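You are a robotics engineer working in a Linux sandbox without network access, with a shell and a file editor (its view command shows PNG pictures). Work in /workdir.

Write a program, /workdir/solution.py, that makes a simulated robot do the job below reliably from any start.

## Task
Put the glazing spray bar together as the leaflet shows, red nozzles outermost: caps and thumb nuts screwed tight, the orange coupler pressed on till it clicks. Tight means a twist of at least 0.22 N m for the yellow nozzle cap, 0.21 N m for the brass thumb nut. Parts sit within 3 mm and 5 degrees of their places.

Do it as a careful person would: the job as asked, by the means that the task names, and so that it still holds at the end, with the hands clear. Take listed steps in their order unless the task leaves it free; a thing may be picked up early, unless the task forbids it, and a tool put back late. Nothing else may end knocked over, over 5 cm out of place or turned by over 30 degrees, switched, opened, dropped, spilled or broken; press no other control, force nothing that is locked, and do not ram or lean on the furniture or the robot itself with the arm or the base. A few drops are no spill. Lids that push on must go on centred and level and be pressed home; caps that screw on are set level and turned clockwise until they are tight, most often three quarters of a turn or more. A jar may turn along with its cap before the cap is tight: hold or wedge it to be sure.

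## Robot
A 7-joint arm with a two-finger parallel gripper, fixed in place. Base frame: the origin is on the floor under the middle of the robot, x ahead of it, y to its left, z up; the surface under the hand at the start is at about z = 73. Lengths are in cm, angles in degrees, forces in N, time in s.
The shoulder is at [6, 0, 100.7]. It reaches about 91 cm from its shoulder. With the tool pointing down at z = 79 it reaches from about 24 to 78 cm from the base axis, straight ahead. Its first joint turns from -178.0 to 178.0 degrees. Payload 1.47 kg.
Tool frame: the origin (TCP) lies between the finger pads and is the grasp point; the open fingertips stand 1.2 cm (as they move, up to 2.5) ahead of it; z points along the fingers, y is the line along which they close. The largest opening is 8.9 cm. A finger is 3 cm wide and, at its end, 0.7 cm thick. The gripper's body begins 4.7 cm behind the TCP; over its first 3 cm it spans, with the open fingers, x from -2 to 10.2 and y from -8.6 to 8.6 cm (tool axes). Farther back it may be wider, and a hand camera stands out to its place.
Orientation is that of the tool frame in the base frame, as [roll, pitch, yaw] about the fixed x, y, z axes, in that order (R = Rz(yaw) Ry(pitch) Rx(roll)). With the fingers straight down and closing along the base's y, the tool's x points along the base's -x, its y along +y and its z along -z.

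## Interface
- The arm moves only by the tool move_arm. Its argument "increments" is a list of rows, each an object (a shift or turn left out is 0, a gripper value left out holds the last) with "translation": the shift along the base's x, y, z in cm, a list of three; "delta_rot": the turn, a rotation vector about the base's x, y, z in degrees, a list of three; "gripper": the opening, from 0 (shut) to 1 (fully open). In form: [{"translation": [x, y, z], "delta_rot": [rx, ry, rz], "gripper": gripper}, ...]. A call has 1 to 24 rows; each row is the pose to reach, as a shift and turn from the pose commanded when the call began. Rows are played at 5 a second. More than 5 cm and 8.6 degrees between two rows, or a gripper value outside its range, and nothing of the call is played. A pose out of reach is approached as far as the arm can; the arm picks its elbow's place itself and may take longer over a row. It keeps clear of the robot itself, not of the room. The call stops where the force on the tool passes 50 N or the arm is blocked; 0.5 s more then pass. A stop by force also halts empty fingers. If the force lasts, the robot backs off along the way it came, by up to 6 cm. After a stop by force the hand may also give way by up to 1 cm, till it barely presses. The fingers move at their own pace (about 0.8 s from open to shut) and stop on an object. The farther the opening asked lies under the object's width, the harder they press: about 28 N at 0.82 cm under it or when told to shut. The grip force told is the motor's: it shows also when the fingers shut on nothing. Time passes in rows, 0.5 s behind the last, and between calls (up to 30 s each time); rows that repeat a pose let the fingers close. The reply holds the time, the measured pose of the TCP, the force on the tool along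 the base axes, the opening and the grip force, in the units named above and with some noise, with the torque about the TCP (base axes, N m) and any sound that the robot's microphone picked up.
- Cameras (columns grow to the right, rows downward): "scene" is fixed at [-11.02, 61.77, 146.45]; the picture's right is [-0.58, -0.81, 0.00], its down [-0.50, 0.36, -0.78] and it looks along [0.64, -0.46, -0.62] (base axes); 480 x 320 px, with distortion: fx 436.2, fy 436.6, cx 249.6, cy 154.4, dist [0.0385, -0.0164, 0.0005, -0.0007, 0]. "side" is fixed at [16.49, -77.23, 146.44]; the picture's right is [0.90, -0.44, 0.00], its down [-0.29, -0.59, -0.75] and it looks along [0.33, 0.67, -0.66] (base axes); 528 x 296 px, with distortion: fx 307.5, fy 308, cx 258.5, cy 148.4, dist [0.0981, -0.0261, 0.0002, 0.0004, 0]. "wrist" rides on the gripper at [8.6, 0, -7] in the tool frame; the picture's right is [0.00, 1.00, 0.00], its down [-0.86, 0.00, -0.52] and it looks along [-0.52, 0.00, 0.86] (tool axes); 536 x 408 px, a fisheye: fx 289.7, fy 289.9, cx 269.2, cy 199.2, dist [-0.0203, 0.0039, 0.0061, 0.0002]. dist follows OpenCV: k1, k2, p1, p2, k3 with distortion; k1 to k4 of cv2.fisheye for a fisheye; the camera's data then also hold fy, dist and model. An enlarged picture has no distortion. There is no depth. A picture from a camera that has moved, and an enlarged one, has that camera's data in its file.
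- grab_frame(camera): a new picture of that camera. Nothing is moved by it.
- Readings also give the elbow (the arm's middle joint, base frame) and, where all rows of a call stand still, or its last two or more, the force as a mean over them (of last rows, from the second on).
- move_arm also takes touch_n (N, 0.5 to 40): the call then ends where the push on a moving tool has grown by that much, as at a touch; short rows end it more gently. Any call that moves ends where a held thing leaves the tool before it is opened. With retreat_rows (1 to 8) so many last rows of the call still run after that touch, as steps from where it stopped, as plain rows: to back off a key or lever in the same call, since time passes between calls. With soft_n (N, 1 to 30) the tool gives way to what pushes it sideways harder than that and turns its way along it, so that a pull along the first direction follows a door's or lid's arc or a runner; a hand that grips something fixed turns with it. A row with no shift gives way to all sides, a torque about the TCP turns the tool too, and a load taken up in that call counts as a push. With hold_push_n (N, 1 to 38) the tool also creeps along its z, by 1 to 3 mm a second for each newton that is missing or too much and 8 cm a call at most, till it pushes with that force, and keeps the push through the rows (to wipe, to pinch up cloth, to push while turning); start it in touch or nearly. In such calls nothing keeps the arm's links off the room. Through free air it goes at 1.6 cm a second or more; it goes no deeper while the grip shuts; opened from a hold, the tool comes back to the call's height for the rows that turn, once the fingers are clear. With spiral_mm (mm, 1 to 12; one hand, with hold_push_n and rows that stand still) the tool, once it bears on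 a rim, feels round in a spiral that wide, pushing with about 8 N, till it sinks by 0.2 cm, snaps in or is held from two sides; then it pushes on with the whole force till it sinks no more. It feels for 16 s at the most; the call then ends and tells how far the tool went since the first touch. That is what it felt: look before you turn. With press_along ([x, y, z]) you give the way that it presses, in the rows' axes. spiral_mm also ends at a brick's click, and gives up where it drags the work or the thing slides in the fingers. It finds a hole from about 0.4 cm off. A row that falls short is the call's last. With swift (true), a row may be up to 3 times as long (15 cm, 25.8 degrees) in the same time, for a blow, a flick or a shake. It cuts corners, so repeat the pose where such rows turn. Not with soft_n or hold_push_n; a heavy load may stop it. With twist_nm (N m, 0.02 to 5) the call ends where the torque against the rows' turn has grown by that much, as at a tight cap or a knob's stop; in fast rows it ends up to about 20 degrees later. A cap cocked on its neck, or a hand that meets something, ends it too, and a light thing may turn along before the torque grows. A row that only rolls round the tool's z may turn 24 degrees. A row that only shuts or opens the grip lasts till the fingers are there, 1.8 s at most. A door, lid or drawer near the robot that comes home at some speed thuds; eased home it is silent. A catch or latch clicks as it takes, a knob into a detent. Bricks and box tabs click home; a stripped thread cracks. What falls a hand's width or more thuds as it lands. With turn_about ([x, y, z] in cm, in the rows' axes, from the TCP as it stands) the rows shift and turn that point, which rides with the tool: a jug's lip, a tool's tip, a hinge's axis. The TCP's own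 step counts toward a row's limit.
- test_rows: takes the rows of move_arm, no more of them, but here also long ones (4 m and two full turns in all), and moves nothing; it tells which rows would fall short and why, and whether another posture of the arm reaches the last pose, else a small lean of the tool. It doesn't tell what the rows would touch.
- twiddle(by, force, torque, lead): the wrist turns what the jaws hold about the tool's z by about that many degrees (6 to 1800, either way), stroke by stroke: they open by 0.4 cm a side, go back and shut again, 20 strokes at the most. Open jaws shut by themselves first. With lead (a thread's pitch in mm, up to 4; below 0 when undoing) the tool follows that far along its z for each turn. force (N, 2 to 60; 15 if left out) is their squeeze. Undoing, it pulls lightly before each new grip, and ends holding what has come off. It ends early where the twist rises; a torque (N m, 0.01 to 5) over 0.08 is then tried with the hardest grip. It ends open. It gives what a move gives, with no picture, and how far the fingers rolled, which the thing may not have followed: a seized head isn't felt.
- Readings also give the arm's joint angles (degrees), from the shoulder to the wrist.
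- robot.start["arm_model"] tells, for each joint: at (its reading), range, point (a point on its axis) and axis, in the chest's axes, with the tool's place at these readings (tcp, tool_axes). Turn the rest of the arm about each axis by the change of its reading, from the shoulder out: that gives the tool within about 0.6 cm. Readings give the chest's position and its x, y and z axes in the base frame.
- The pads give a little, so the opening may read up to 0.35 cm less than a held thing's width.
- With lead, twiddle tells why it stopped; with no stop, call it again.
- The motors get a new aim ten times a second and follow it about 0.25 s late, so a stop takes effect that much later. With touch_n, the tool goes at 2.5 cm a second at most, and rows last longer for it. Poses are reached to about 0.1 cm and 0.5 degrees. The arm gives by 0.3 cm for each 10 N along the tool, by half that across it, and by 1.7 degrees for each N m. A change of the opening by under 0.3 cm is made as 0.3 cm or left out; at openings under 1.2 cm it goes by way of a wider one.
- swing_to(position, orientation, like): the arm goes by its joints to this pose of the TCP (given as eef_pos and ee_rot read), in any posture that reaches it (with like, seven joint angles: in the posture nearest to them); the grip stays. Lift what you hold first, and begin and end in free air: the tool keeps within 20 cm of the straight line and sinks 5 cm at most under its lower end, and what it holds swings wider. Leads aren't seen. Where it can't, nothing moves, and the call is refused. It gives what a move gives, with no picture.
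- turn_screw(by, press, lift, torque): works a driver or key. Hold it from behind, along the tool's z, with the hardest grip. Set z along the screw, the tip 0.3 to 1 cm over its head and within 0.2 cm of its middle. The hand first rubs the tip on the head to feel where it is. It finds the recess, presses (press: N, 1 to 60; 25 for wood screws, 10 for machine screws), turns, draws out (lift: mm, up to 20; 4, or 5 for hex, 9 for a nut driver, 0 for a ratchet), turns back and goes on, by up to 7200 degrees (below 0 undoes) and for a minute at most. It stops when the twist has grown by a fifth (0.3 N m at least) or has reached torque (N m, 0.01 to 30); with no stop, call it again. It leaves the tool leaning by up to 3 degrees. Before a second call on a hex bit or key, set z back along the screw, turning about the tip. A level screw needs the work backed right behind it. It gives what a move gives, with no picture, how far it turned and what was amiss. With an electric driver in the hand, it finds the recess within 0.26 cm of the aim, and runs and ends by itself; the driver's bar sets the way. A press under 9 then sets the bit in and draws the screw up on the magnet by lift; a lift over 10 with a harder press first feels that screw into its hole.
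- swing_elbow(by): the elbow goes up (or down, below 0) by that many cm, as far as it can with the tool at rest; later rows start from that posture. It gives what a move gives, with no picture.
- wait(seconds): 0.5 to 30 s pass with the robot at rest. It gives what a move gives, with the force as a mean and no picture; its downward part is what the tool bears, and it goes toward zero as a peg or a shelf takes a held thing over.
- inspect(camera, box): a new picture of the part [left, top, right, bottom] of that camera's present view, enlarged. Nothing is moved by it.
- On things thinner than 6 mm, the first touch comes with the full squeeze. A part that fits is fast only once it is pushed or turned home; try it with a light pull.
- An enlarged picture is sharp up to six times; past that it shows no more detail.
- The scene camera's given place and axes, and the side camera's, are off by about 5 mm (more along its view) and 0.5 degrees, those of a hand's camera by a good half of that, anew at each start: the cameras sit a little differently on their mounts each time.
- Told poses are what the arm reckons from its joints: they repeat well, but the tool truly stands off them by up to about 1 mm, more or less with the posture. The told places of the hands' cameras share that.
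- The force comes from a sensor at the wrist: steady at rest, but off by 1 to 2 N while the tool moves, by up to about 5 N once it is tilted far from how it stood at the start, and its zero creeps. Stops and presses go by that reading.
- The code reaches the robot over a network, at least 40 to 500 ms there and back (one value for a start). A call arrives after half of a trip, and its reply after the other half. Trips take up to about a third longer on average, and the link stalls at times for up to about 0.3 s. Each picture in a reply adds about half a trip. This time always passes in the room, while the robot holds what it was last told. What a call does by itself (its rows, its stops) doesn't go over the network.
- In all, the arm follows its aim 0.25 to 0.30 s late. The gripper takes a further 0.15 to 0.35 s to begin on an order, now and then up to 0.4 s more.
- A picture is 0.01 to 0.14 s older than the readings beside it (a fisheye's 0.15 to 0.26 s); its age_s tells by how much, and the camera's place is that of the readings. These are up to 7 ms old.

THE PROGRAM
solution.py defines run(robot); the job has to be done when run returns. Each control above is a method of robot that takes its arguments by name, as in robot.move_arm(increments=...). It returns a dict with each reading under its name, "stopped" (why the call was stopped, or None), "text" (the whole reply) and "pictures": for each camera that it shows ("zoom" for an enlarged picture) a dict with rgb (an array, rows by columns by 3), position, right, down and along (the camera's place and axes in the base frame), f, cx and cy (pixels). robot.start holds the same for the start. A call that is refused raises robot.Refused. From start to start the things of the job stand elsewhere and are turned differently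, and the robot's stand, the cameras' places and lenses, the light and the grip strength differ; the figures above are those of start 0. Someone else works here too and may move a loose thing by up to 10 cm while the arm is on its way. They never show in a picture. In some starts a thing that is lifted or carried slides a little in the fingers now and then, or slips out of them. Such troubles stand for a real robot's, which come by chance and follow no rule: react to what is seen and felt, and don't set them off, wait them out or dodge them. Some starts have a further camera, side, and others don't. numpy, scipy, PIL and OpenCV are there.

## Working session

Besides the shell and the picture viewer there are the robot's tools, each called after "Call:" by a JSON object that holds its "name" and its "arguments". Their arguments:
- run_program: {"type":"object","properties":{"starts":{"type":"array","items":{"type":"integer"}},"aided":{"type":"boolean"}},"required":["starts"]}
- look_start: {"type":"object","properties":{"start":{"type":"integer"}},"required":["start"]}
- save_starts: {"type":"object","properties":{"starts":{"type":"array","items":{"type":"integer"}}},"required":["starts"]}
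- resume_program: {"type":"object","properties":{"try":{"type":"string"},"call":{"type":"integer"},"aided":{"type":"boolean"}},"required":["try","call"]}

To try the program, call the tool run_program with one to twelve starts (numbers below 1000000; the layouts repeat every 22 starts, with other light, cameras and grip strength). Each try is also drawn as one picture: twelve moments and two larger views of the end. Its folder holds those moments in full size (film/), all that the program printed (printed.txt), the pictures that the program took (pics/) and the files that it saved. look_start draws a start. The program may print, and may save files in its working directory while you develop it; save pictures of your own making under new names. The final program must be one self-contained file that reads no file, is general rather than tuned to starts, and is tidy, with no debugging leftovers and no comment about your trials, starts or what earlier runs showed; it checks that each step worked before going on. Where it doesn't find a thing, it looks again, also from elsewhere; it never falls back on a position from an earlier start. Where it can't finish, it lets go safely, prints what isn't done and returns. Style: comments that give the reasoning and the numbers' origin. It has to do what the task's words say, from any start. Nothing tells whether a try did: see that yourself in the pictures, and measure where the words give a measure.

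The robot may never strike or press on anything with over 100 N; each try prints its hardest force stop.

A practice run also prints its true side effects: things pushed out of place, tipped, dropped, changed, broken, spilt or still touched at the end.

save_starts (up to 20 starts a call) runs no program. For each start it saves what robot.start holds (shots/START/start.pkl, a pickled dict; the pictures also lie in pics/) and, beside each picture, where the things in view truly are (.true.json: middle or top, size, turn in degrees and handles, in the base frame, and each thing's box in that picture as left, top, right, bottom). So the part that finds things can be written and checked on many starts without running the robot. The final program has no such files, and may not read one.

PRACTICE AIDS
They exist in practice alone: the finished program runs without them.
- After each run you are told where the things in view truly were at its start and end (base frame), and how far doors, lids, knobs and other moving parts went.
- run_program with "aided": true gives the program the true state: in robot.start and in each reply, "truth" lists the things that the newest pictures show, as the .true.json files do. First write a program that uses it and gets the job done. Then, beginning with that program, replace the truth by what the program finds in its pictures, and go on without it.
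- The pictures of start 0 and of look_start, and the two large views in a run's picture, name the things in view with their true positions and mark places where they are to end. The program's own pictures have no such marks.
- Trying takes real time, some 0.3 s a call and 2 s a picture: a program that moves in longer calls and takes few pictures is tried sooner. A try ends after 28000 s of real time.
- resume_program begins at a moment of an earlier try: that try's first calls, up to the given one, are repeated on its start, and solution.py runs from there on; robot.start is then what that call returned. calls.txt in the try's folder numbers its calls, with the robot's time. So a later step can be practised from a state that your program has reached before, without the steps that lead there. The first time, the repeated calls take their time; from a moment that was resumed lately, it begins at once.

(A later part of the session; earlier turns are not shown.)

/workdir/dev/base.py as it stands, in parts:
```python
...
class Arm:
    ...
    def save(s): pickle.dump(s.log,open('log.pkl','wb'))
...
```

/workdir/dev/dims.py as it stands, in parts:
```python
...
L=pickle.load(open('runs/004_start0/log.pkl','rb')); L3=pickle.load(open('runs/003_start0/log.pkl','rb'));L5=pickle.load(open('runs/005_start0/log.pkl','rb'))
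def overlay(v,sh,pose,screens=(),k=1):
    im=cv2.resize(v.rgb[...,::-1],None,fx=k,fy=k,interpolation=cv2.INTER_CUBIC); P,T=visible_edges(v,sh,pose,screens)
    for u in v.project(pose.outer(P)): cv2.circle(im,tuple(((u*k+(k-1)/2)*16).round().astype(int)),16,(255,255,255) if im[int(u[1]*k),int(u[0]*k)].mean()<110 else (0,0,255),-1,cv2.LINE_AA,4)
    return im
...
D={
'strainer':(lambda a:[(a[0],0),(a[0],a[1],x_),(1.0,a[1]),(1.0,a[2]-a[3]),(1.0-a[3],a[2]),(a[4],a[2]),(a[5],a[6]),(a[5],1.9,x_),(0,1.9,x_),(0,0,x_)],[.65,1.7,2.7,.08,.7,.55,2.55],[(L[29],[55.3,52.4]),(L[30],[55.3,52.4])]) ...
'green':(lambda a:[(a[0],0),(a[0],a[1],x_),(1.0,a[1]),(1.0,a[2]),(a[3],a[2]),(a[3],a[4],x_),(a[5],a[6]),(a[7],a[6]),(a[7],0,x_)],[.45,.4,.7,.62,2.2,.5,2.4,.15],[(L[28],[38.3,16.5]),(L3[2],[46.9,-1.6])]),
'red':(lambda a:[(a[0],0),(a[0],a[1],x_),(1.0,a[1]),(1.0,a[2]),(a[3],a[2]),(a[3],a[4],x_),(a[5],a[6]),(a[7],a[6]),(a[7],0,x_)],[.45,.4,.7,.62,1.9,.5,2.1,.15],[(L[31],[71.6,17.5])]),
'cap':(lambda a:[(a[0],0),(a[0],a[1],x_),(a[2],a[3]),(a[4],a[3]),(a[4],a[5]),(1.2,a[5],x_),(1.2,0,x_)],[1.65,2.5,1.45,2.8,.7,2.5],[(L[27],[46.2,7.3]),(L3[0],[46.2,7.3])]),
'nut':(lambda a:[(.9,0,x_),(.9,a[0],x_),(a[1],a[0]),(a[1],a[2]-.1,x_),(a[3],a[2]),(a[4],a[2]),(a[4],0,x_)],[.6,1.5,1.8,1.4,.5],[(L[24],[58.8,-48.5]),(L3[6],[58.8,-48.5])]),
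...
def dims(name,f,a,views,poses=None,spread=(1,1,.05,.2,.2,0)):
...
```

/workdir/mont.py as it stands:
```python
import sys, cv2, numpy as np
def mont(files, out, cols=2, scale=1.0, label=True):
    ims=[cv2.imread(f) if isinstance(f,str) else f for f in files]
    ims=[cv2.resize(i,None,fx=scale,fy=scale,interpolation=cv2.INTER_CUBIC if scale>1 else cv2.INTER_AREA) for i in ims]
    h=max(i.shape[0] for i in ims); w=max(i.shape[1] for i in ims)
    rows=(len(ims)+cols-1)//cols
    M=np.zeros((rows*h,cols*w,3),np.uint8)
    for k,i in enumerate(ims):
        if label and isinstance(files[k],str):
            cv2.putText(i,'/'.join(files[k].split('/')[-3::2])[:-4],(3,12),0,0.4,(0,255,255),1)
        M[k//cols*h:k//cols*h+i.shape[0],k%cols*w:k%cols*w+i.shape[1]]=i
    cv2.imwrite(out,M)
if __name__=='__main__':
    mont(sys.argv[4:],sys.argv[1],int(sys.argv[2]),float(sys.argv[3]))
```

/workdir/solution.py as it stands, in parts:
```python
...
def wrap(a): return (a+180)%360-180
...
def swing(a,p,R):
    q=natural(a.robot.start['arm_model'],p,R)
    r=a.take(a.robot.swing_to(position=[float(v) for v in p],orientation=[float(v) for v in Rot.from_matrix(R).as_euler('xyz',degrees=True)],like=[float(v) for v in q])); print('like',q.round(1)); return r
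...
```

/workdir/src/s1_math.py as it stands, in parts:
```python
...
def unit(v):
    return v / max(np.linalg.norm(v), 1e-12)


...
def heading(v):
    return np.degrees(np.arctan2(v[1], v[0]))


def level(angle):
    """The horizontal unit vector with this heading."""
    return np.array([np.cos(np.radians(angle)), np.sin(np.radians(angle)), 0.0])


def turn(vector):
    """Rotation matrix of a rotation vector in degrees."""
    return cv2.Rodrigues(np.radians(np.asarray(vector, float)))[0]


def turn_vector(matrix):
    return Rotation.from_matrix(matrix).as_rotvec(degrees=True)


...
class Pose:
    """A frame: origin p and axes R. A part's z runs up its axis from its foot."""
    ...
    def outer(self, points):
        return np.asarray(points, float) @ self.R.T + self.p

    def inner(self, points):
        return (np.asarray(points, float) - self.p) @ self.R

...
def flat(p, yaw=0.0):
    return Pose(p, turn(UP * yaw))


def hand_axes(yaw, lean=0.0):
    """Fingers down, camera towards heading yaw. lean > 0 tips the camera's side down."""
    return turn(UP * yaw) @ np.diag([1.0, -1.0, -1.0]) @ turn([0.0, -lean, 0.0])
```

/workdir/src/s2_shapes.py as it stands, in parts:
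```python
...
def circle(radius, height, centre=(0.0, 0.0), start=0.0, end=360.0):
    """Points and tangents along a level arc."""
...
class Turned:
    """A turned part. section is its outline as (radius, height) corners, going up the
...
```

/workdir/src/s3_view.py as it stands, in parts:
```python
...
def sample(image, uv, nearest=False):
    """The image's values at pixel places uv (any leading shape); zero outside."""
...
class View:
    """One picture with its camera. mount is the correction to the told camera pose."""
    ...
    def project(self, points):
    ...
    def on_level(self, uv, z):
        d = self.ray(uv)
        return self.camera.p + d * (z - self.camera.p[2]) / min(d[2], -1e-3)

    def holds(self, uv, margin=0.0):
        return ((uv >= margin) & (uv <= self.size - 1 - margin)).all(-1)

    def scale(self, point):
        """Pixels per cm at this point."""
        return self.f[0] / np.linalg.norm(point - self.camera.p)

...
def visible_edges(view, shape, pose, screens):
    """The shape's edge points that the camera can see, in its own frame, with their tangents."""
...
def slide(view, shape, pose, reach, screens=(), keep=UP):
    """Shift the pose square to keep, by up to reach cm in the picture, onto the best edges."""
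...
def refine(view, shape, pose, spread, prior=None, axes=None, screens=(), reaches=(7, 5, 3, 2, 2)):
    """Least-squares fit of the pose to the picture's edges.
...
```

View /workdir/tmp/a.png

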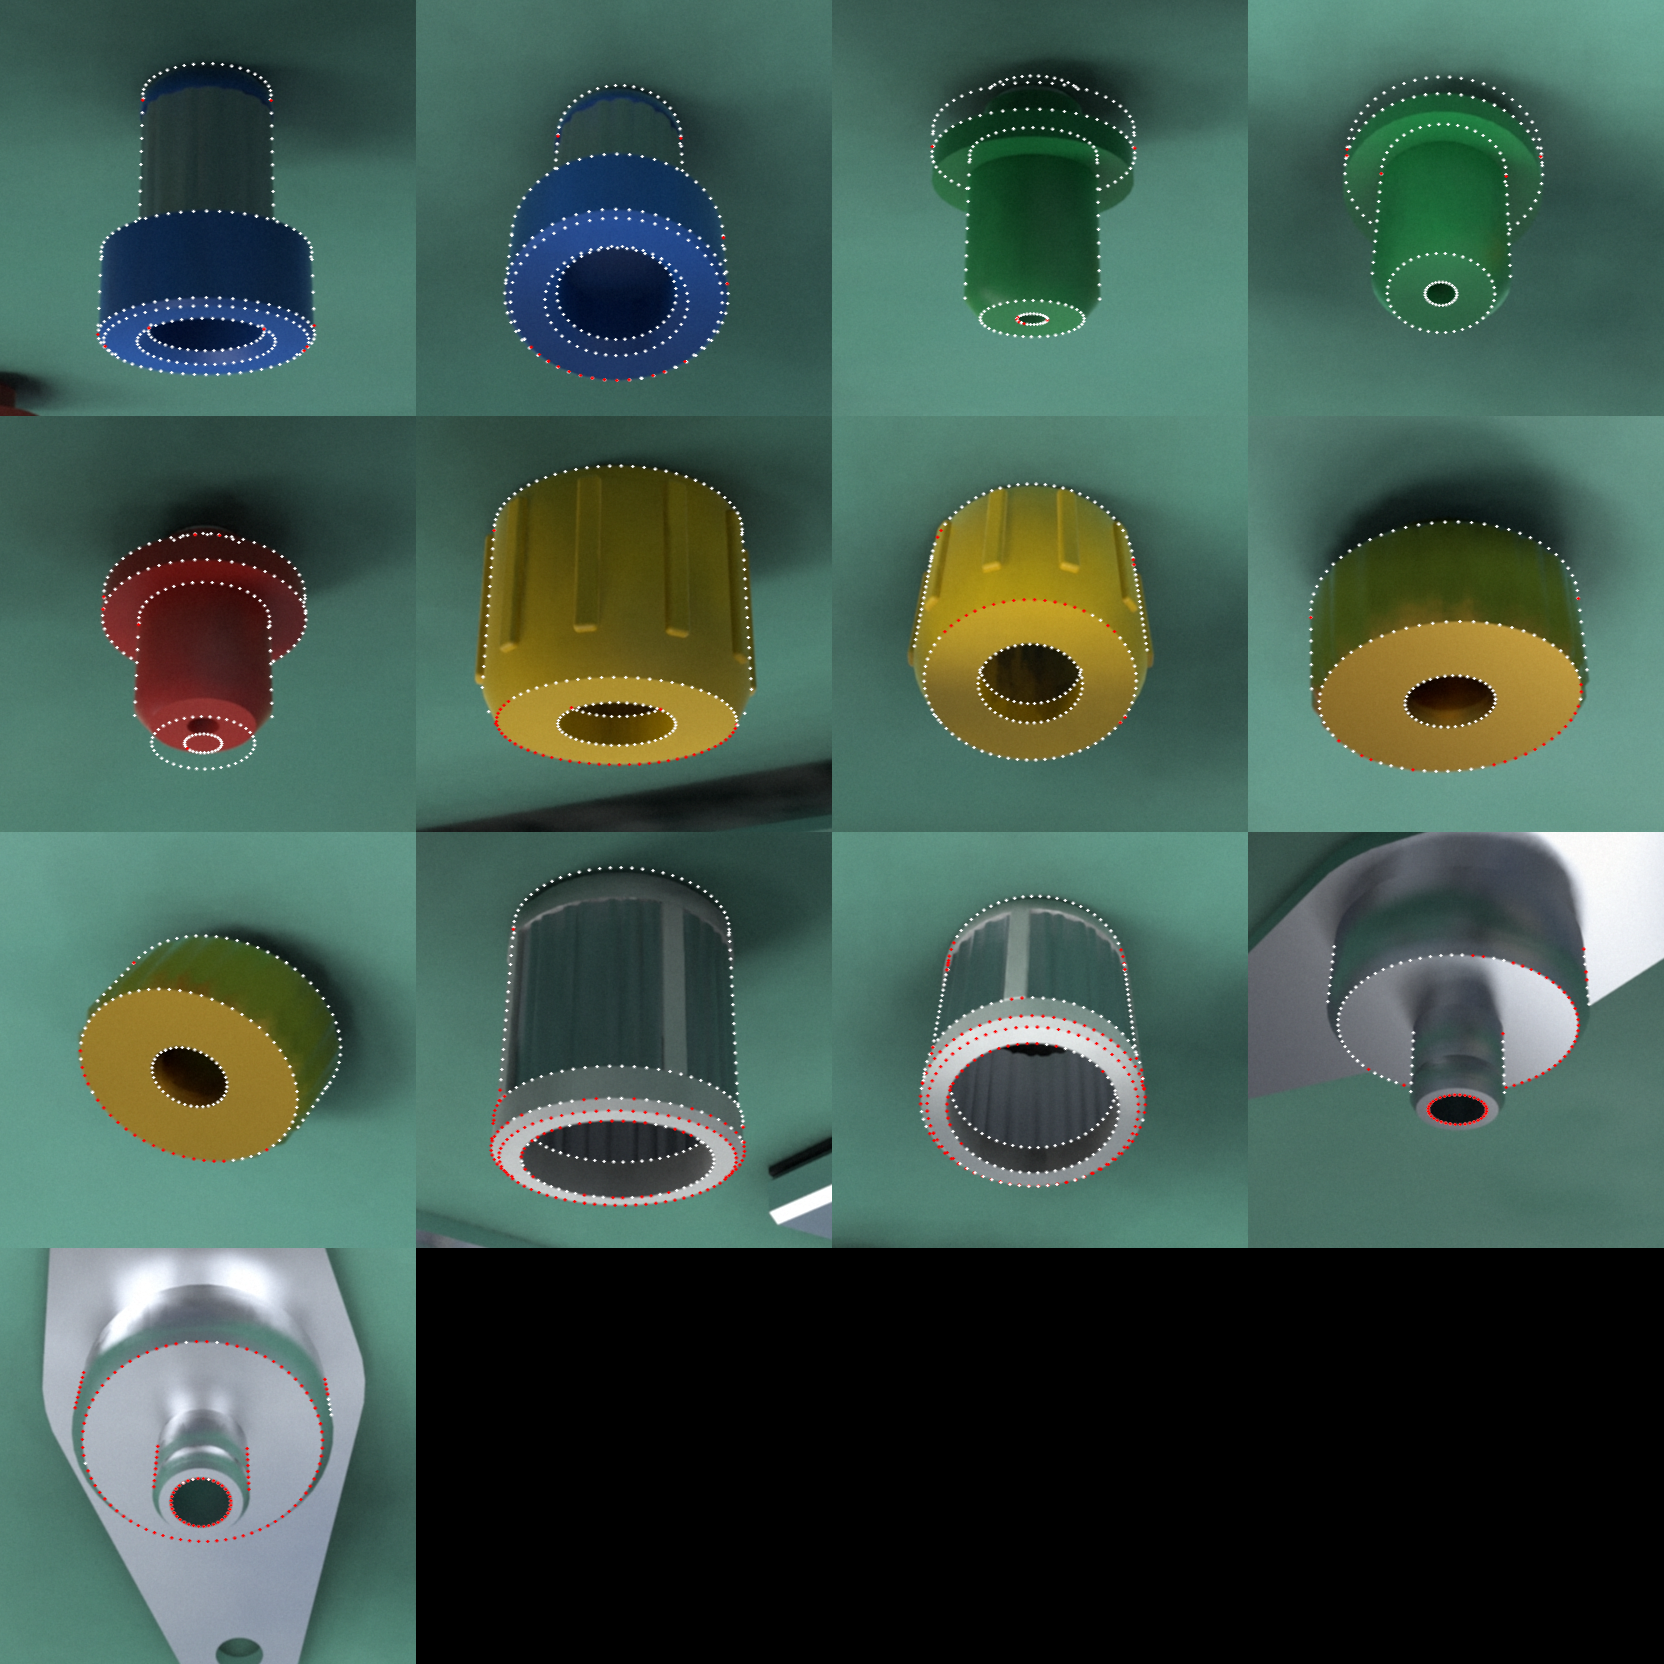

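```bash
cd /workdir; cat > dev/cal2.py <<'E'
import sys; sys.path+=['dev']
from dims import *
x_='x'
def ringshape(a): return Turned([(2.3,-0.0,x_),(2.3,0.001,x_),(a[0],0.002),(a[1],0.002),(a[2],0.002),(a[2],0,x_)])
RS=ringshape([2.125,1.9,1.62])
def cen(p):
    v=View(p); q=slide(v,RS,Pose([57.7,-14.7,79.1]),1.)[0]; q,s=refine(v,RS,q,[1,1,1,.3,.3,0],reaches=(7,5,3,3,2,2)); return v.told,v.told.inner(q.p),s
O=[cen(p) for p in L5[:10]+L[:9]]; print([round(o[2],2) for o in O])
def solve(idx,scale=False):
    def res(x):
        m=Pose(x[:3],turn(x[3:6])); return np.r_[np.ravel([(O[i][0]*m).outer(O[i][1]*(1+x[9]))-x[6:9] for i in idx])/.04,x[:3]/.3,x[3:6]/.3,x[9]/(1 if scale else 1e-5)]
    s=least_squares(res,np.r_[np.zeros(6),57.7,-14.7,79.1,0]); x=s.x; print(idx,x.round(3),'sd',np.sqrt(np.diag(np.linalg.inv(s.jac.T@s.jac)))[:9].round(3)); return x,s
x,s=solve(list(range(19)),True); print((s.fun[:57]*.04).reshape(-1,3).round(2).T)
x,s=solve(list(range(19))); np.save('tmp/he0.npy',np.r_[x[:3],np.radians(x[3:6])])
solve(list(range(10))); solve([0,1,2,3]); solve([0,1,2,3,7,8,9]); solve([0,1,2,3,9,15,16])
E
python3 dev/cal2.py; cat > dev/dims2.py <<'E'
import sys; sys.path+=['dev']
from dims import *
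noz=lambda a:[(a[0],0),(a[0],a[1],x_),(a[8],a[1]),(a[8],a[2]),(a[3],a[2]),(a[3],a[6]-.2,x_),(a[5],a[6]),(a[7],a[6]),(a[7],0,x_)]
ims=[]
ims+=dims('green',noz,[.45,.6,.9,.63,0,.48,2.32,.145,1.],D['green'][2])
ims+=dims('red',noz,[.45,.6,.9,.63,0,.48,2.0,.145,1.],D['red'][2])
dims('strainer',lambda a:[(a[0],0),(a[0],a[1],x_),(a[7],a[1]),(a[7],a[2]-a[3]),(a[7]-a[3],a[2]),(a[4],a[2]),(a[5],a[6]),(a[5],1.9,x_),(0,1.9,x_),(0,0,x_)],[.65,1.72,2.6,.06,.64,.54,2.5,1.0],D['strainer'][2])
for n in ('cap','nut','filter'): dims(n,*D[n])
ims+=dims('cover',D['cover'][0],[2.0,1.9,1.82,.68,3.3,.55,.4],D['cover'][2])[:1]
ims+=dims('port',lambda a:[(a[0],-1.2,x_),(a[0],-.2,x_),(a[1],0),(a[2],0),(a[3],a[4]),(a[3],-1.2,x_)][:0]+[(a[0],0,x_),(a[0],1,x_),(a[1],1.2),(a[2],1.2),(a[3],a[4]),(a[3],0,x_)],[1.15,1.0,.85,.73,1.08],[(L[10],0),(L[11],0),(L[15],0),(L[16],0)],[slide(View(L[i],M),Turned([(1.15,0,x_),(1.15,1,x_),(1,1.2),(.85,1.2),(.73,1.08),(.73,0,x_)]),Pose(c),.3)[0] for i,c in ((10,[57.79,-6.2,78.73]),(11,[57.88,.26,78.73]),(15,[57.98,6.74,78.73]),(16,[57.88,.26,78.73]))])[1:3]
ims+=dims('ring',lambda a:[(2.3,-0.0,x_),(2.3,0.001,x_),(a[0],0.002),(a[1],0.002),(a[2],0.002),(a[2],0,x_)],[2.125,1.9,1.62],[(p,0) for p in L5[:4]],[Pose([57.68,-14.73,79.1])]*4)[:1]
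ims=[i[60:476,60:476] for i in ims]
# rectified views of the coupler and the cover, to read their outlines off
def rect(v,c,yaw,half,k):
    g=(np.arange(int(2*half*k))/k-half); X,Y=np.meshgrid(g,-g); P=flat(c,yaw).outer(np.dstack([X,Y,0*X])); im=sample(v.rgb,v.project(P))[...,::-1].copy()
    for t in np.arange(-int(half),half):
        u=int((t+half)*k); cv2.line(im,(u,0),(u,12),(255,255,255)); cv2.line(im,(0,u),(12,u),(255,255,255))
    return im
mont(ims,'tmp/a.png',4,.8)
v=View(L5[-1],M); 
for p in L5[10:15]:
    v=View(p,M); h=cv2.cvtColor(v.rgb,cv2.COLOR_RGB2HSV); m=(h[...,0]<16)&(h[...,1]>120); yy,xx=np.nonzero(m); P=np.array([v.on_level(u,74.3) for u in np.c_[xx,yy][::20]]); print(P.min(0).round(2),P.max(0).round(2))
v=View(L3[4],M); g=np.arange(-8,8,.01); X,Y=np.meshgrid(g,g[500:1100]); P=flat([47.8,-24.85,73.5],6).outer(np.dstack([X,Y,0*X])); im=sample(v.rgb,v.project(P)); m=(cv2.cvtColor(im,cv2.COLOR_RGB2HSV)[...,1]<45).astype('u1')
cs,hh=cv2.findContours(m,cv2.RETR_CCOMP,cv2.CHAIN_APPROX_NONE)
for c in cs:
    if len(c)>150: e=cv2.fitEllipse(c); print(len(c),(np.array(e[0])/100-[8,3]).round(2),(np.array(e[1])/200).round(3),np.array(cv2.boundingRect(c))/100-[8,3,0,0])
E
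python3 dev/dims2.py
```

```text
[0.88, 0.84, 0.8, 0.86, 0.8, 0.81, 0.88, 0.95, 0.89, 0.83, 0.86, 0.73, 0.85, 0.85, 0.87, 0.87, 0.83, 0.83, 0.84]
[0, 1, 2, 3, 4, 5, 6, 7, 8, 9, 10, 11, 12, 13, 14, 15, 16, 17, 18] [ 8.0000e-02 -3.0000e-02  1.1900e-01 -1.6000e-02 -1.6400e-01  1.6100e-01
  5.7687e+01 -1.4737e+01  7.9126e+01  1.0000e-02] sd [0.035 0.054 0.065 0.115 0.113 0.127 0.01  0.01  0.062]
[[-0.02  0.02  0.03 -0.02  0.01  0.01  0.01  0.07  0.    0.   -0.02 -0.03
   0.    0.02  0.02 -0.07  0.   -0.04 -0.01]
 [ 0.01  0.05  0.   -0.01  0.03  0.05  0.01 -0.03  0.02 -0.    0.01 -0.03
  -0.07  0.    0.01  0.01  0.03 -0.02 -0.07]
 [-0.    0.01 -0.03 -0.04 -0.04  0.01 -0.01 -0.02 -0.01  0.04  0.02 -0.04
   0.05  0.02  0.02  0.01  0.05 -0.01 -0.01]]
[0, 1, 2, 3, 4, 5, 6, 7, 8, 9, 10, 11, 12, 13, 14, 15, 16, 17, 18] [ 8.7000e-02 -5.5000e-02  3.3000e-01 -3.4000e-02 -1.6500e-01  1.5800e-01
  5.7679e+01 -1.4738e+01  7.9084e+01  0.0000e+00] sd [0.035 0.054 0.054 0.116 0.114 0.128 0.009 0.01  0.062]
[0, 1, 2, 3, 4, 5, 6, 7, 8, 9] [ 1.0300e-01  1.2100e-01  8.3000e-02  3.0000e-02 -1.6800e-01  1.2300e-01
  5.7688e+01 -1.4726e+01  7.9355e+01  0.0000e+00] sd [0.042 0.157 0.257 0.149 0.139 0.146 0.014 0.014 0.3  ]
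[0, 1, 2, 3] [ 4.6000e-02  1.2000e-01  7.6000e-02 -2.7000e-02  1.2000e-02 -1.0000e-03
  5.7691e+01 -1.4723e+01  7.9352e+01  0.0000e+00] sd [0.079 0.165 0.259 0.293 0.29  0.3   0.02  0.02  0.304]
[0, 1, 2, 3, 7, 8, 9] [ 1.0700e-01  1.3100e-01  6.8000e-02  1.8000e-02 -1.7200e-01  1.3900e-01
  5.7684e+01 -1.4733e+01  7.9381e+01  0.0000e+00] sd [0.045 0.158 0.258 0.151 0.145 0.151 0.017 0.018 0.301]
[0, 1, 2, 3, 9, 15, 16] [ 7.2000e-02 -7.1000e-02  4.0100e-01 -3.5000e-02 -8.4000e-02 -1.8200e-01
  5.7681e+01 -1.4720e+01  7.9038e+01  0.0000e+00] sd [0.061 0.087 0.095 0.171 0.188 0.256 0.016 0.018 0.108]
green [0.444 0.555 0.848 0.639 0.    0.489 2.267 0.144 0.995] [(array([38.2 , 16.53, 72.96]), 0.9), (array([46.81, -1.67, 73.02]), 0.86)]
red [0.427 0.558 0.85  0.635 0.    0.484 2.022 0.142 0.987] [(array([71.44, 17.58, 73.  ]), 0.88)]
strainer [0.641 1.726 2.6   0.052 0.636 0.534 2.499 0.989] [(array([55.09, 52.42, 72.98]), 0.83), (array([55.15, 52.4 , 73.01]), 0.8)]
cap [1.668 2.381 1.47  2.706 0.724 2.315] [(array([46.13,  7.3 , 72.99]), 0.9), (array([46.15,  7.16, 73.  ]), 0.88)]
nut [0.561 1.465 1.768 1.39  0.48 ] [(array([ 58.75, -48.39,  72.99]), 0.85), (array([ 58.66, -48.39,  73.  ]), 0.85)]
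filter [1.477 2.836 1.527 3.333 0.101 1.159 2.843] [(array([ 45.23, -10.52,  72.98]), 0.84), (array([ 45.18, -10.62,  73.  ]), 0.78)]
cover [2.007 1.925 1.825 0.679 3.303 0.42  0.42 ] [(array([ 47.89, -24.75,  73.01]), 0.93), (array([ 47.78, -24.88,  72.99]), 0.88)]
port [1.131 1.017 0.827 0.74  1.076] [(array([57.79, -6.18, 78.73]), 0.86), (array([57.88,  0.28, 78.72]), 0.84), (array([58.04,  6.71, 78.74]), 0.83), (array([57.9 ,  0.22, 78.73]), 0.82)]
ring [2.102 1.898 1.613] [(array([ 57.66, -14.7 ,  79.11]), 0.94), (array([ 57.73, -14.69,  79.13]), 0.95), (array([ 57.72, -14.76,  79.09]), 0.95), (array([ 57.63, -14.75,  79.07]), 0.94)]
[ 49.16 -50.29  74.3 ] [ 52.33 -47.29  74.3 ]
[ 48.23 -50.38  74.3 ] [ 52.3  -47.01  74.3 ]
[ 49.04 -50.39  74.3 ] [ 59.05 -47.19  74.3 ]
[ 48.28 -50.32  74.3 ] [ 59.07 -46.49  74.3 ]
[ 48.82 -50.45  74.3 ] [ 58.93 -46.87  74.3 ]
3190 [-0.12 -0.04] [2.398 6.831] [-7.22 -2.69 14.26  5.33]
210 [ 0.74 -0.15] [0.135 0.28 ] [ 0.56 -0.43  0.31  0.58]
294 [ 5.9  -0.01] [0.464 0.471] [ 5.44 -0.47  0.95  0.93]
254 [-6.02 -0.05] [0.437 0.446] [-6.47 -0.49  0.9   0.89]
297 [ 2.12 -0.33] [0.51  0.515] [ 1.6  -0.85  1.05  1.04]
582 [ 1.95 -0.34] [0.718 0.919] [ 1.12 -1.06  1.14  1.62]
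1731 [ 0.81 -0.15] [2.125 2.252] [-1.55 -2.33  3.5   4.4 ]
```

View /workdir/tmp/a.png

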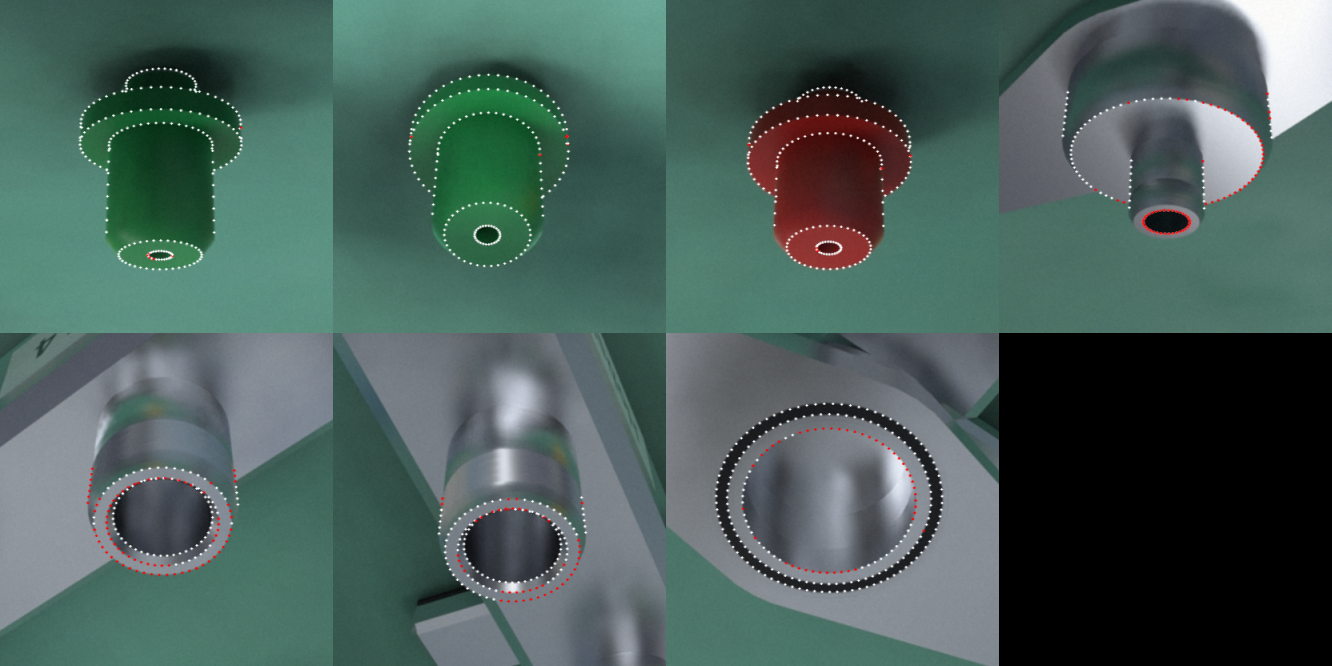

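```bash
cd /workdir
cat > dev/col.py <<'E'
import sys; sys.path+=['dev']
from dims import *
import json,glob
res={}
ims=[]
for s in range(12):
    st=pickle.load(open(f'shots/{s}/start.pkl','rb')); T=json.load(open(f'shots/{s}/pics/000_wrist.true.json'))['things']
    v=View(st['pictures']['wrist']); im=np.log(cv2.GaussianBlur(v.rgb.astype('f4'),(0,0),.8)+6)
    hsv=cv2.cvtColor(v.rgb,cv2.COLOR_RGB2HSV); g=(hsv[...,0]>50)&(hsv[...,0]<92)&(hsv[...,1]>40)&(hsv[...,2]>45); ref=np.median(im[g],0)
    d=im-ref; c=np.dstack([d[...,0]-d[...,1],d[...,2]-d[...,1],d.mean(2)])
    print(s,np.exp(ref).round(),np.percentile(c[g],[1,10,90,99],axis=0).T.round(2).tolist())
    for t in T:
        X=np.array(t['centre']); X[2]=t['foot_top_z'][1]-.3; n=t['name']
        if 'cap' in n or 'nut' in n or 'white' in n or 'strainer' in n: P=X+circle(t['size'][1]/2*.72,0.2)[0]
        elif 'cover' in n: P=flat(X,t['yaw']).outer([[0,4,-2.5],[0,-4,-2.5]])
        elif 'bar' in n: P=flat(X,t['yaw']).outer([[14,4,-1.3],[14,-4,-1.3],[2.3,0,-3],[-4.2,0,-3]])
        else: P=X[None]-[0,0,.5]
        u=v.project(P)
        if v.holds(u,4).all() and v.rgb[int(u[0,1]),int(u[0,0])].max()>50: res.setdefault(n,[]).append(np.median(sample(c,u),0))
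    out=np.zeros((300,300,3),'u1'); cnt=0
    X,Y=np.meshgrid(np.arange(-150,150)*.8,np.arange(-150,150)*.8); P=np.dstack([40-Y,-X,0*X+73])
    for k,ch in (('wrist',2),('scene',1),('side',0)):
        v=View(st['pictures'][k]); hsv=cv2.cvtColor(v.rgb,cv2.COLOR_RGB2HSV); g=(hsv[...,0]>50)&(hsv[...,0]<92)&(hsv[...,1]>40)&(hsv[...,2]>30)
        out[...,ch]=sample(g.astype('u1')*200,v.project(P),True)
    cv2.circle(out,(150,150+42),4,(255,255,255),-1); ims.append(out)
for n,r in res.items(): print(n,len(r),np.percentile(r,[3,15,50,85,97],axis=0).T.round(2).tolist())
mont(ims,'tmp/a.png',4,1)
E
python3 dev/col.py
```

```text
0 [ 95. 143. 128.] [[-0.06, -0.04, 0.05, 0.23], [-0.05, -0.01, 0.02, 0.08], [-0.53, -0.19, 0.09, 0.15]]
1 [ 85. 126. 111.] [[-0.04, -0.02, 0.07, 0.2], [-0.04, -0.01, 0.02, 0.07], [-0.44, -0.15, 0.15, 0.21]]
2 [ 85. 129. 116.] [[-0.04, -0.02, 0.06, 0.2], [-0.02, -0.01, 0.02, 0.07], [-0.49, -0.19, 0.14, 0.24]]
3 [ 87. 131. 116.] [[-0.06, -0.04, 0.06, 0.21], [-0.06, -0.01, 0.02, 0.08], [-0.5, -0.21, 0.13, 0.24]]
4 [104. 144. 118.] [[-0.05, -0.03, 0.05, 0.14], [-0.04, -0.01, 0.02, 0.06], [-0.61, -0.2, 0.15, 0.2]]
5 [ 96. 140. 121.] [[-0.07, -0.05, 0.05, 0.18], [-0.04, -0.01, 0.02, 0.09], [-0.5, -0.18, 0.18, 0.27]]
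6 [ 90. 130. 111.] [[-0.06, -0.03, 0.05, 0.18], [-0.06, -0.01, 0.01, 0.08], [-0.54, -0.17, 0.14, 0.2]]
7 [ 78. 121. 108.] [[-0.07, -0.04, 0.06, 0.24], [-0.04, -0.01, 0.02, 0.09], [-0.54, -0.22, 0.12, 0.2]]
8 [ 99. 138. 118.] [[-0.05, -0.03, 0.06, 0.15], [-0.04, -0.01, 0.02, 0.07], [-0.5, -0.18, 0.15, 0.2]]
9 [ 84. 131. 113.] [[-0.04, -0.02, 0.06, 0.25], [-0.03, -0.01, 0.02, 0.1], [-0.58, -0.18, 0.09, 0.14]]
10 [ 84. 128. 116.] [[-0.06, -0.03, 0.06, 0.22], [-0.06, -0.01, 0.02, 0.08], [-0.39, -0.15, 0.13, 0.19]]
11 [ 89. 136. 121.] [[-0.04, -0.03, 0.04, 0.21], [-0.06, -0.01, 0.01, 0.09], [-0.54, -0.18, 0.11, 0.17]]
steel spray bar 9 [[0.35, 0.36, 0.37, 0.38, 0.38], [0.16, 0.16, 0.17, 0.19, 0.19], [0.14, 0.21, 0.29, 0.31, 0.33]]
blue strainer 33 [[-0.22, -0.18, -0.13, -0.09, -0.0], [0.37, 0.4, 0.52, 0.62, 0.65], [-0.37, -0.3, -0.24, -0.19, -0.08]]
red nozzle 15 [[1.32, 1.37, 1.43, 1.47, 1.48], [0.0, 0.02, 0.03, 0.07, 0.09], [-0.77, -0.62, -0.51, -0.33, -0.22]]
green nozzle 18 [[-0.7, -0.64, -0.55, -0.42, -0.37], [-0.46, -0.43, -0.39, -0.36, -0.32], [-0.64, -0.58, -0.44, -0.29, -0.22]]
white filter 7 [[0.25, 0.31, 0.37, 0.39, 0.39], [0.08, 0.09, 0.11, 0.12, 0.12], [0.13, 0.19, 0.25, 0.28, 0.3]]
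filter cover 10 [[0.29, 0.3, 0.36, 0.38, 0.39], [0.13, 0.14, 0.17, 0.19, 0.19], [-0.5, -0.29, 0.22, 0.34, 0.36]]
yellow nozzle cap 36 [[0.46, 0.51, 0.57, 0.59, 0.59], [-1.05, -1.01, -0.91, -0.7, -0.56], [-0.11, -0.05, 0.07, 0.15, 0.28]]
brass thumb nut 9 [[0.37, 0.5, 0.54, 0.6, 0.62], [-0.79, -0.76, -0.59, -0.48, -0.34], [-0.34, -0.31, -0.16, -0.05, 0.05]]
```

View /workdir/tmp/a.png

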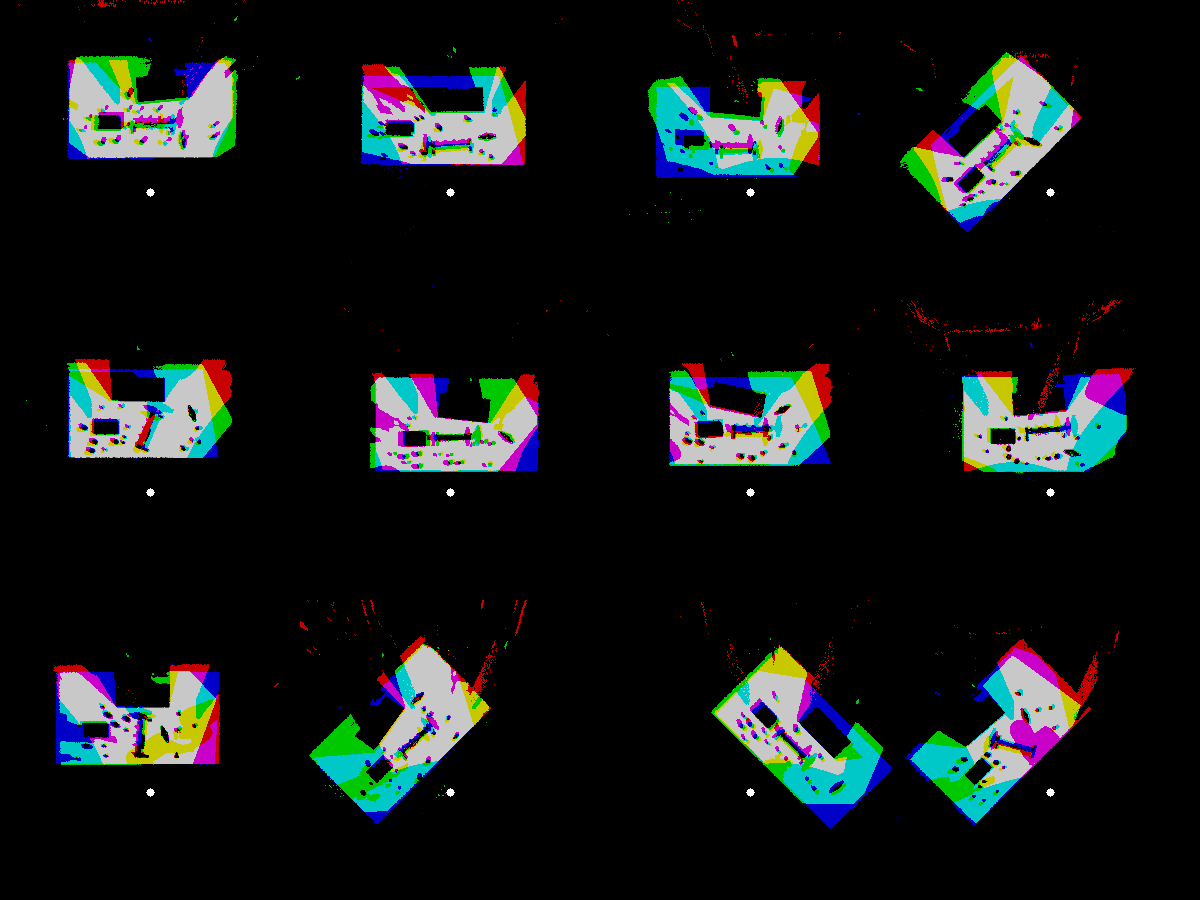

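```bash
cd /workdir
cat > src/s0_head.py <<'E'
"""Puts the glazing spray bar together in the leaflet's order."""

from functools import cached_property

import cv2
import numpy as np
from scipy.optimize import least_squares
from scipy.spatial.transform import Rotation
E
cat > src/s5_kin.py <<'E'


# ---------------------------------------------------------------- the arm's geometry

class Kinematics:
    """The arm as robot.start["arm_model"] gives it."""

    def __init__(self, start):
        model = start["arm_model"]
        chest = Pose(start["chest position"], np.array(start["chest axes"], float).T)
        self.at = np.array(model["at"], float)
        self.limits = np.array(model["range"], float)
        self.points = chest.outer(model["point"])
        self.axes = np.array([chest.R @ unit(np.array(a, float)) for a in model["axis"]])
        self.tool = chest * Pose(model["tcp"], Rotation.from_matrix(
            np.array(model["tool_axes"], float).T).as_matrix())
        self.shoulder = self.points[1]
        self.stretch = (np.linalg.norm(self.points[3] - self.shoulder)
                        + np.linalg.norm(self.points[5] - self.points[3]))

    def forward(self, joints):
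        """The tool's pose, and each joint's point and axis."""
        moved, points, axes = Pose(np.zeros(3)), [], []
        for point, axis, by in zip(self.points, self.axes, joints - self.at):
            points.append(moved.outer(point))
            axes.append(moved.R @ axis)
            R = turn(axis * by)
            moved = moved * Pose(point - R @ point, R)
        return moved * self.tool, np.array(points), np.array(axes)

    def bearing(self, point):
        return heading(point - self.shoulder)

    def roll(self, pose):
        """The camera's heading from straight outward. Joint 7 ends near +-175 of this."""
        return wrap(heading(swing(pose.axis, -UP) @ pose.R[:, 0]) - self.bearing(pose.p))

    def solve(self, pose, spare=10.0):
        """Joints for this pose with the elbow straight up, or None.

        Holding joint 3 at zero keeps the elbow high over the table, and makes the arm's
        small errors repeat. spare (degrees) is left at each joint's end for later steps.
        """
        free = [0, 1, 3, 4, 5, 6]
        joints = np.array([self.bearing(pose.p), 20.0, 0.0, 100.0, 0.0, 60.0, -self.roll(pose)])
        for _ in range(25):
            tool, points, axes = self.forward(joints)
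            miss = np.r_[pose.p - tool.p, 20 * np.radians(turn_vector(pose.R @ tool.R.T))]
            if np.linalg.norm(miss) < 0.03:
                inside = np.minimum(joints - self.limits[:, 0], self.limits[:, 1] - joints)
                bent = np.linalg.norm(points[5] - self.shoulder) < self.stretch - 0.6
                fine = inside[6] > spare and inside.min() > 4 and abs(joints[4]) < 110
                return joints if fine and bent else None
            J = np.c_[np.cross(axes, tool.p - points), 20 * axes][free].T
            step = np.degrees(np.linalg.solve(J.T @ J + 0.5 * np.eye(6), J.T @ miss))
            joints[free] += step * min(1.0, 25.0 / np.abs(step).max())
        return None
E
cat > src/s4a_table.py <<'E'


# ---------------------------------------------------------------- finding things

def tints(view):
    """Each pixel's red/green and blue/green ratios and brightness, in logs, less the table's.

    The green table fills most pictures, so it cancels the light's and the camera's cast.
    """
    hue, saturation, value = cv2.split(cv2.cvtColor(view.rgb, cv2.COLOR_RGB2HSV))
    green = (hue > 48) & (hue < 92) & (saturation > 35) & (value > 35)
    tones = np.log(cv2.GaussianBlur(view.rgb.astype(np.float32), (0, 0), 0.8) + 6.0)
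    if green.sum() < 200:
        return np.full_like(tones, -9.0)
    d = tones - np.median(tones[green], 0)
    return np.dstack([d[..., 0] - d[..., 1], d[..., 2] - d[..., 1], d.mean(2)])


def is_table(tint):
    return (np.hypot(tint[..., 0] - 0.02, 1.5 * tint[..., 1]) < 0.18) & (tint[..., 2] > -1.1)


def find_table(views, z, robot_at):
    """The table as a frame in its middle, x pointing away from the robot, and its half sizes."""
    cell = 0.8
    span = np.arange(-130.0, 130.0, cell)
    grid = np.dstack(np.meshgrid(span, span) + (np.full((len(span),) * 2, z),))
    green = np.zeros(grid.shape[:2], np.uint8)
    for view in views:
        green |= sample(is_table(tints(view)).astype(np.uint8), view.project(grid), True)
    green = cv2.morphologyEx(green, cv2.MORPH_OPEN, np.ones((7, 7), np.uint8))
    count, labels, stats, _ = cv2.connectedComponentsWithStats(green)
    if count < 2:
        return None
    cells = cv2.findNonZero((labels == 1 + stats[1:, 4].argmax()).astype(np.uint8))
    middle, sides, angle = cv2.minAreaRect(cells)
    middle = np.append(span[0] + cell * np.array(middle), z)
    yaw = angle + (0 if sides[0] < sides[1] else 90)
    yaw += 0 if level(yaw) @ (middle - robot_at) > 0 else 180
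    return flat(middle, yaw), cell * np.array(sorted(sides)) / 2
E
cat > build.py <<'E'
import sys,glob
# python3 build.py [extra files...]  -> solution.py
src=''.join(open(f).read() for f in sorted(glob.glob('/workdir/src/s*.py')))
for f in sys.argv[1:]: src+='\n\n'+open(f).read()
open('/workdir/solution.py','w').write(src); compile(src,'solution.py','exec'); print(len(src.splitlines()),'lines')
E
cat > dev/lib.py <<'E'
import sys,glob,pickle,json,time; sys.path+=['/workdir']
for _f in sorted(glob.glob('/workdir/src/s*.py')): exec(compile(open(_f).read(),_f,'exec'))
from mont import mont
def overlay(v,sh,pose,screens=(),im=None):
    im=v.rgb[...,::-1].copy() if im is None else im; P,T=visible_edges(v,sh,pose,screens)
    for u in v.project(pose.outer(P)): cv2.circle(im,tuple((u*16).round().astype(int)),16,(255,255,255) if im[int(u[1]),int(u[0])].mean()<110 else (0,0,255),-1,cv2.LINE_AA,4)
    return im
def truth(s):
    T={}
    for f in glob.glob(f'/workdir/shots/{s}/pics/*.true.json'):
        for t in json.load(open(f))['things']: T[(t['name'],tuple(t['centre']))]=t
    return list(T.values())
E
cat > dev/collect.py <<'E'
import pickle
def run(robot):
    K=Kinematics(robot.start); log=[]
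    def go(pose):
        q=K.solve(pose)
        if q is None: print('no ik',pose.p); return None
        r=robot.swing_to(position=pose.p.tolist(),orientation=Rotation.from_matrix(pose.R).as_euler('xyz',degrees=True).tolist(),like=q.tolist())
        return robot.wait(seconds=.5)
    def keep(tag,r,pic): log.append(dict(pic,tag=tag,r={k:v for k,v in r.items() if k not in('pictures',)}))
    table,half=find_table([View(p) for p in robot.start['pictures'].values()],73.,K.shoulder)
    pickle.dump(robot.start,open('start.pkl','wb'))
    us=[-42,-14,14,42]
    side=1 if robot.start['joint angles'][6]<0 else -1
    for roll in (90*side,-90*side):
        for u in us:
            p=table.outer([-half[0]+20,u,36]); d=p-K.shoulder; d[2]=0; p-=unit(d)*(np.linalg.norm(d)-np.clip(np.linalg.norm(d),33,56))
            r=go(Pose(p,hand_axes(table.yaw+roll)))
            if r: keep('survey',r,robot.grab_frame(camera='wrist')['pictures']['wrist'])
        us=us[::-1]
    bar=[t for t in robot.start['truth'] if 'bar' in t['name']][0]
    ring=np.array(bar['centre'])+14.1*level(bar['yaw']); ring[2]=79.1; b=K.bearing(ring); inward=-level(b)
    go(Pose(table.outer([-half[0]+15,0,30]),hand_axes(table.yaw-90*side)))
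    for roll,off,lean in ((-155,[0,0,6],0),(-100,[0,0,6],0),(100,[0,0,6],0),(155,[0,0,6],0),(155,inward*8+[0,0,5],0),(155,inward*2+level(b+90)*8+[0,0,6],0),(155,inward*2-level(b+90)*8+[0,0,6],0),(155,inward*3+[0,0,20],0),(155,inward*3+[0,0,30],0),(155,inward*6+[0,0,6],22),(90,[0,0,7],-25),(90,[0,0,7],20)):
        r=go(Pose(ring+off,hand_axes(b+roll*side,lean)))
        if not r: continue
        v=View(dict(log[0],position=np.zeros(3),right=[0,1,0],down=[-.857,0,-.516],along=[-.516,0,.857])); T=Pose(r['eef_pos'],Rotation.from_euler('xyz',r['ee_rot'],degrees=True).as_matrix())
        X=T.inner(ring)-[8.6,0,-6.9]; u=v.project(X); h=290*3/np.linalg.norm(X)
        keep('ring',r,robot.inspect(camera='wrist',box=[int(max(0,u[0]-h)),int(max(0,u[1]-h)),int(min(536,u[0]+h)),int(min(408,u[1]+h))])['pictures']['zoom'])
    sc=View(robot.start['pictures']['scene']); p=table.outer([-half[0]+22,0,24]); go(Pose(p+[0,0,6],hand_axes(K.bearing(p)+90*side)))
    for yaw,w in ((0,1),(0,.22),(90,.22)):
        y=heading(sc.camera.p-p)+yaw; y+=180*(abs(wrap(y-K.bearing(p)))>(150 if yaw==0 else 90)); go(Pose(p,hand_axes(y))); r=robot.move_arm(increments=[{'gripper':w}]); u=sc.project(p+[0,0,7]); h=sc.scale(p)*14
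        try: keep('hand',r,robot.inspect(camera='scene',box=[int(max(0,u[0]-h)),int(max(0,u[1]-h)),int(min(480,u[0]+h)),int(min(320,u[1]+h))])['pictures']['zoom'])
        except robot.Refused as e: print(e)
    pickle.dump(log,open('log.pkl','wb'))
E
python3 build.py dev/collect.py; python3 - <<'E'
import sys; sys.path+=['/workdir/dev']
from lib import *
for s in range(12):
    st=pickle.load(open(f'/workdir/shots/{s}/start.pkl','rb')); K=Kinematics(st)
    t,h=find_table([View(p) for k,p in st['pictures'].items()],73.,K.shoulder); t2,h2=find_table([View(p) for k,p in st['pictures'].items() if k!='side'],73.,K.shoulder)
    t0=time.time(); q=K.solve(Pose([60,20,76],hand_axes(100,20)))
    print(s,t.p.round(1),round(t.yaw,1),h.round(1),t.inner(K.shoulder).round(1),'| no side',t2.p.round(1),round(t2.yaw,1),h2.round(1),q.round(1),round(time.time()-t0,3),K.stretch.round(1))
E
```

```text
461 lines
0 [74.  -1.2 73. ] -0.0 [40.  66.4] [-68.    1.2  27.7] | no side [74.  -1.6 73. ] -0.0 [40. 66.] [ 26.5  40.2   0.   95.4 -24.3  52.8 -57.2] 0.002 64.9
1 [68.4  5.2 73. ] -0.0 [39.2 64.8] [-62.4  -5.2  27.7] | no side [68.4  5.2 73. ] 0.0 [39.2 64.8] [ 26.5  40.3   0.   95.3 -24.3  52.9 -57.3] 0.002 64.9
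2 [58.4 12.8 73. ] -0.0 [39.6 67.6] [-52.4 -12.8  27.7] | no side [59.1 12.8 73. ] -0.9 [38.2 68.1] [ 26.5  40.2   0.   95.4 -24.3  52.9 -57.3] 0.001 64.9
3 [48.4 48.  73. ] 45.4 [39.7 66. ] [-63.9  -3.5  27.7] | no side [49.2 47.6 73. ] 45.0 [39.6 65.1] [ 26.5  40.3   0.   95.4 -24.3  52.9 -57.2] 0.001 64.9
4 [73.1  0.5 73. ] -0.5 [39. 65.] [-67.1  -1.   27.7] | no side [73.6  0.  73. ] -0.0 [38.8 64.4] [ 26.5  40.3   0.   95.4 -24.3  52.8 -57.2] 0.001 64.9
5 [62.  -3.2 73. ] -0.0 [38.4 66.8] [-56.    3.2  27.7] | no side [62.  -2.8 73. ] -0.0 [38.4 66.4] [ 26.5  40.3   0.   95.4 -24.3  52.8 -57.3] 0.002 64.9
6 [68.   0.4 73. ] -0.0 [40.4 64. ] [-62.   -0.4  27.7] | no side [68.  0. 73.] -0.0 [40.4 63.6] [ 26.5  40.2   0.   95.5 -24.3  52.8 -57.2] 0.001 64.9
7 [63.2  5.  73. ] 1.0 [40.3 65.5] [-57.3  -4.   27.7] | no side [63.1  5.1 73. ] 1.4 [40.2 65.6] [ 26.5  40.2   0.   95.4 -24.3  52.8 -57.2] 0.002 64.9
8 [68.8 10.  73. ] -0.0 [39.6 64.8] [-62.8 -10.   27.7] | no side [68.4  9.  73. ] 0.9 [39.4 64. ] [ 26.5  40.3   0.   95.4 -24.3  52.8 -57.2] 0.001 64.9
9 [56.2 41.  73. ] 45.6 [40.4 65.9] [-64.5   7.2  27.7] | no side [56.8 41.7 73. ] 44.6 [40.5 65.6] [ 26.5  40.3   0.   95.4 -24.3  52.8 -57.2] 0.002 64.9
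10 [ 50.6 -43.4  73. ] -45.0 [38.7 67.3] [-62.2  -0.8  27.7] | no side [ 51.4 -42.6  73. ] -45.0 [38.7 66.2] [ 26.5  40.2   0.   95.4 -24.3  52.8 -57.2] 0.002 64.9
11 [54.8 42.  73. ] 45.0 [39.6 66.8] [-64.2   4.8  27.7] | no side [55.6 41.2 73. ] 45.0 [39.6 65.6] [ 26.5  40.2   0.   95.4 -24.3  52.8 -57.2] 0.001 64.9
```

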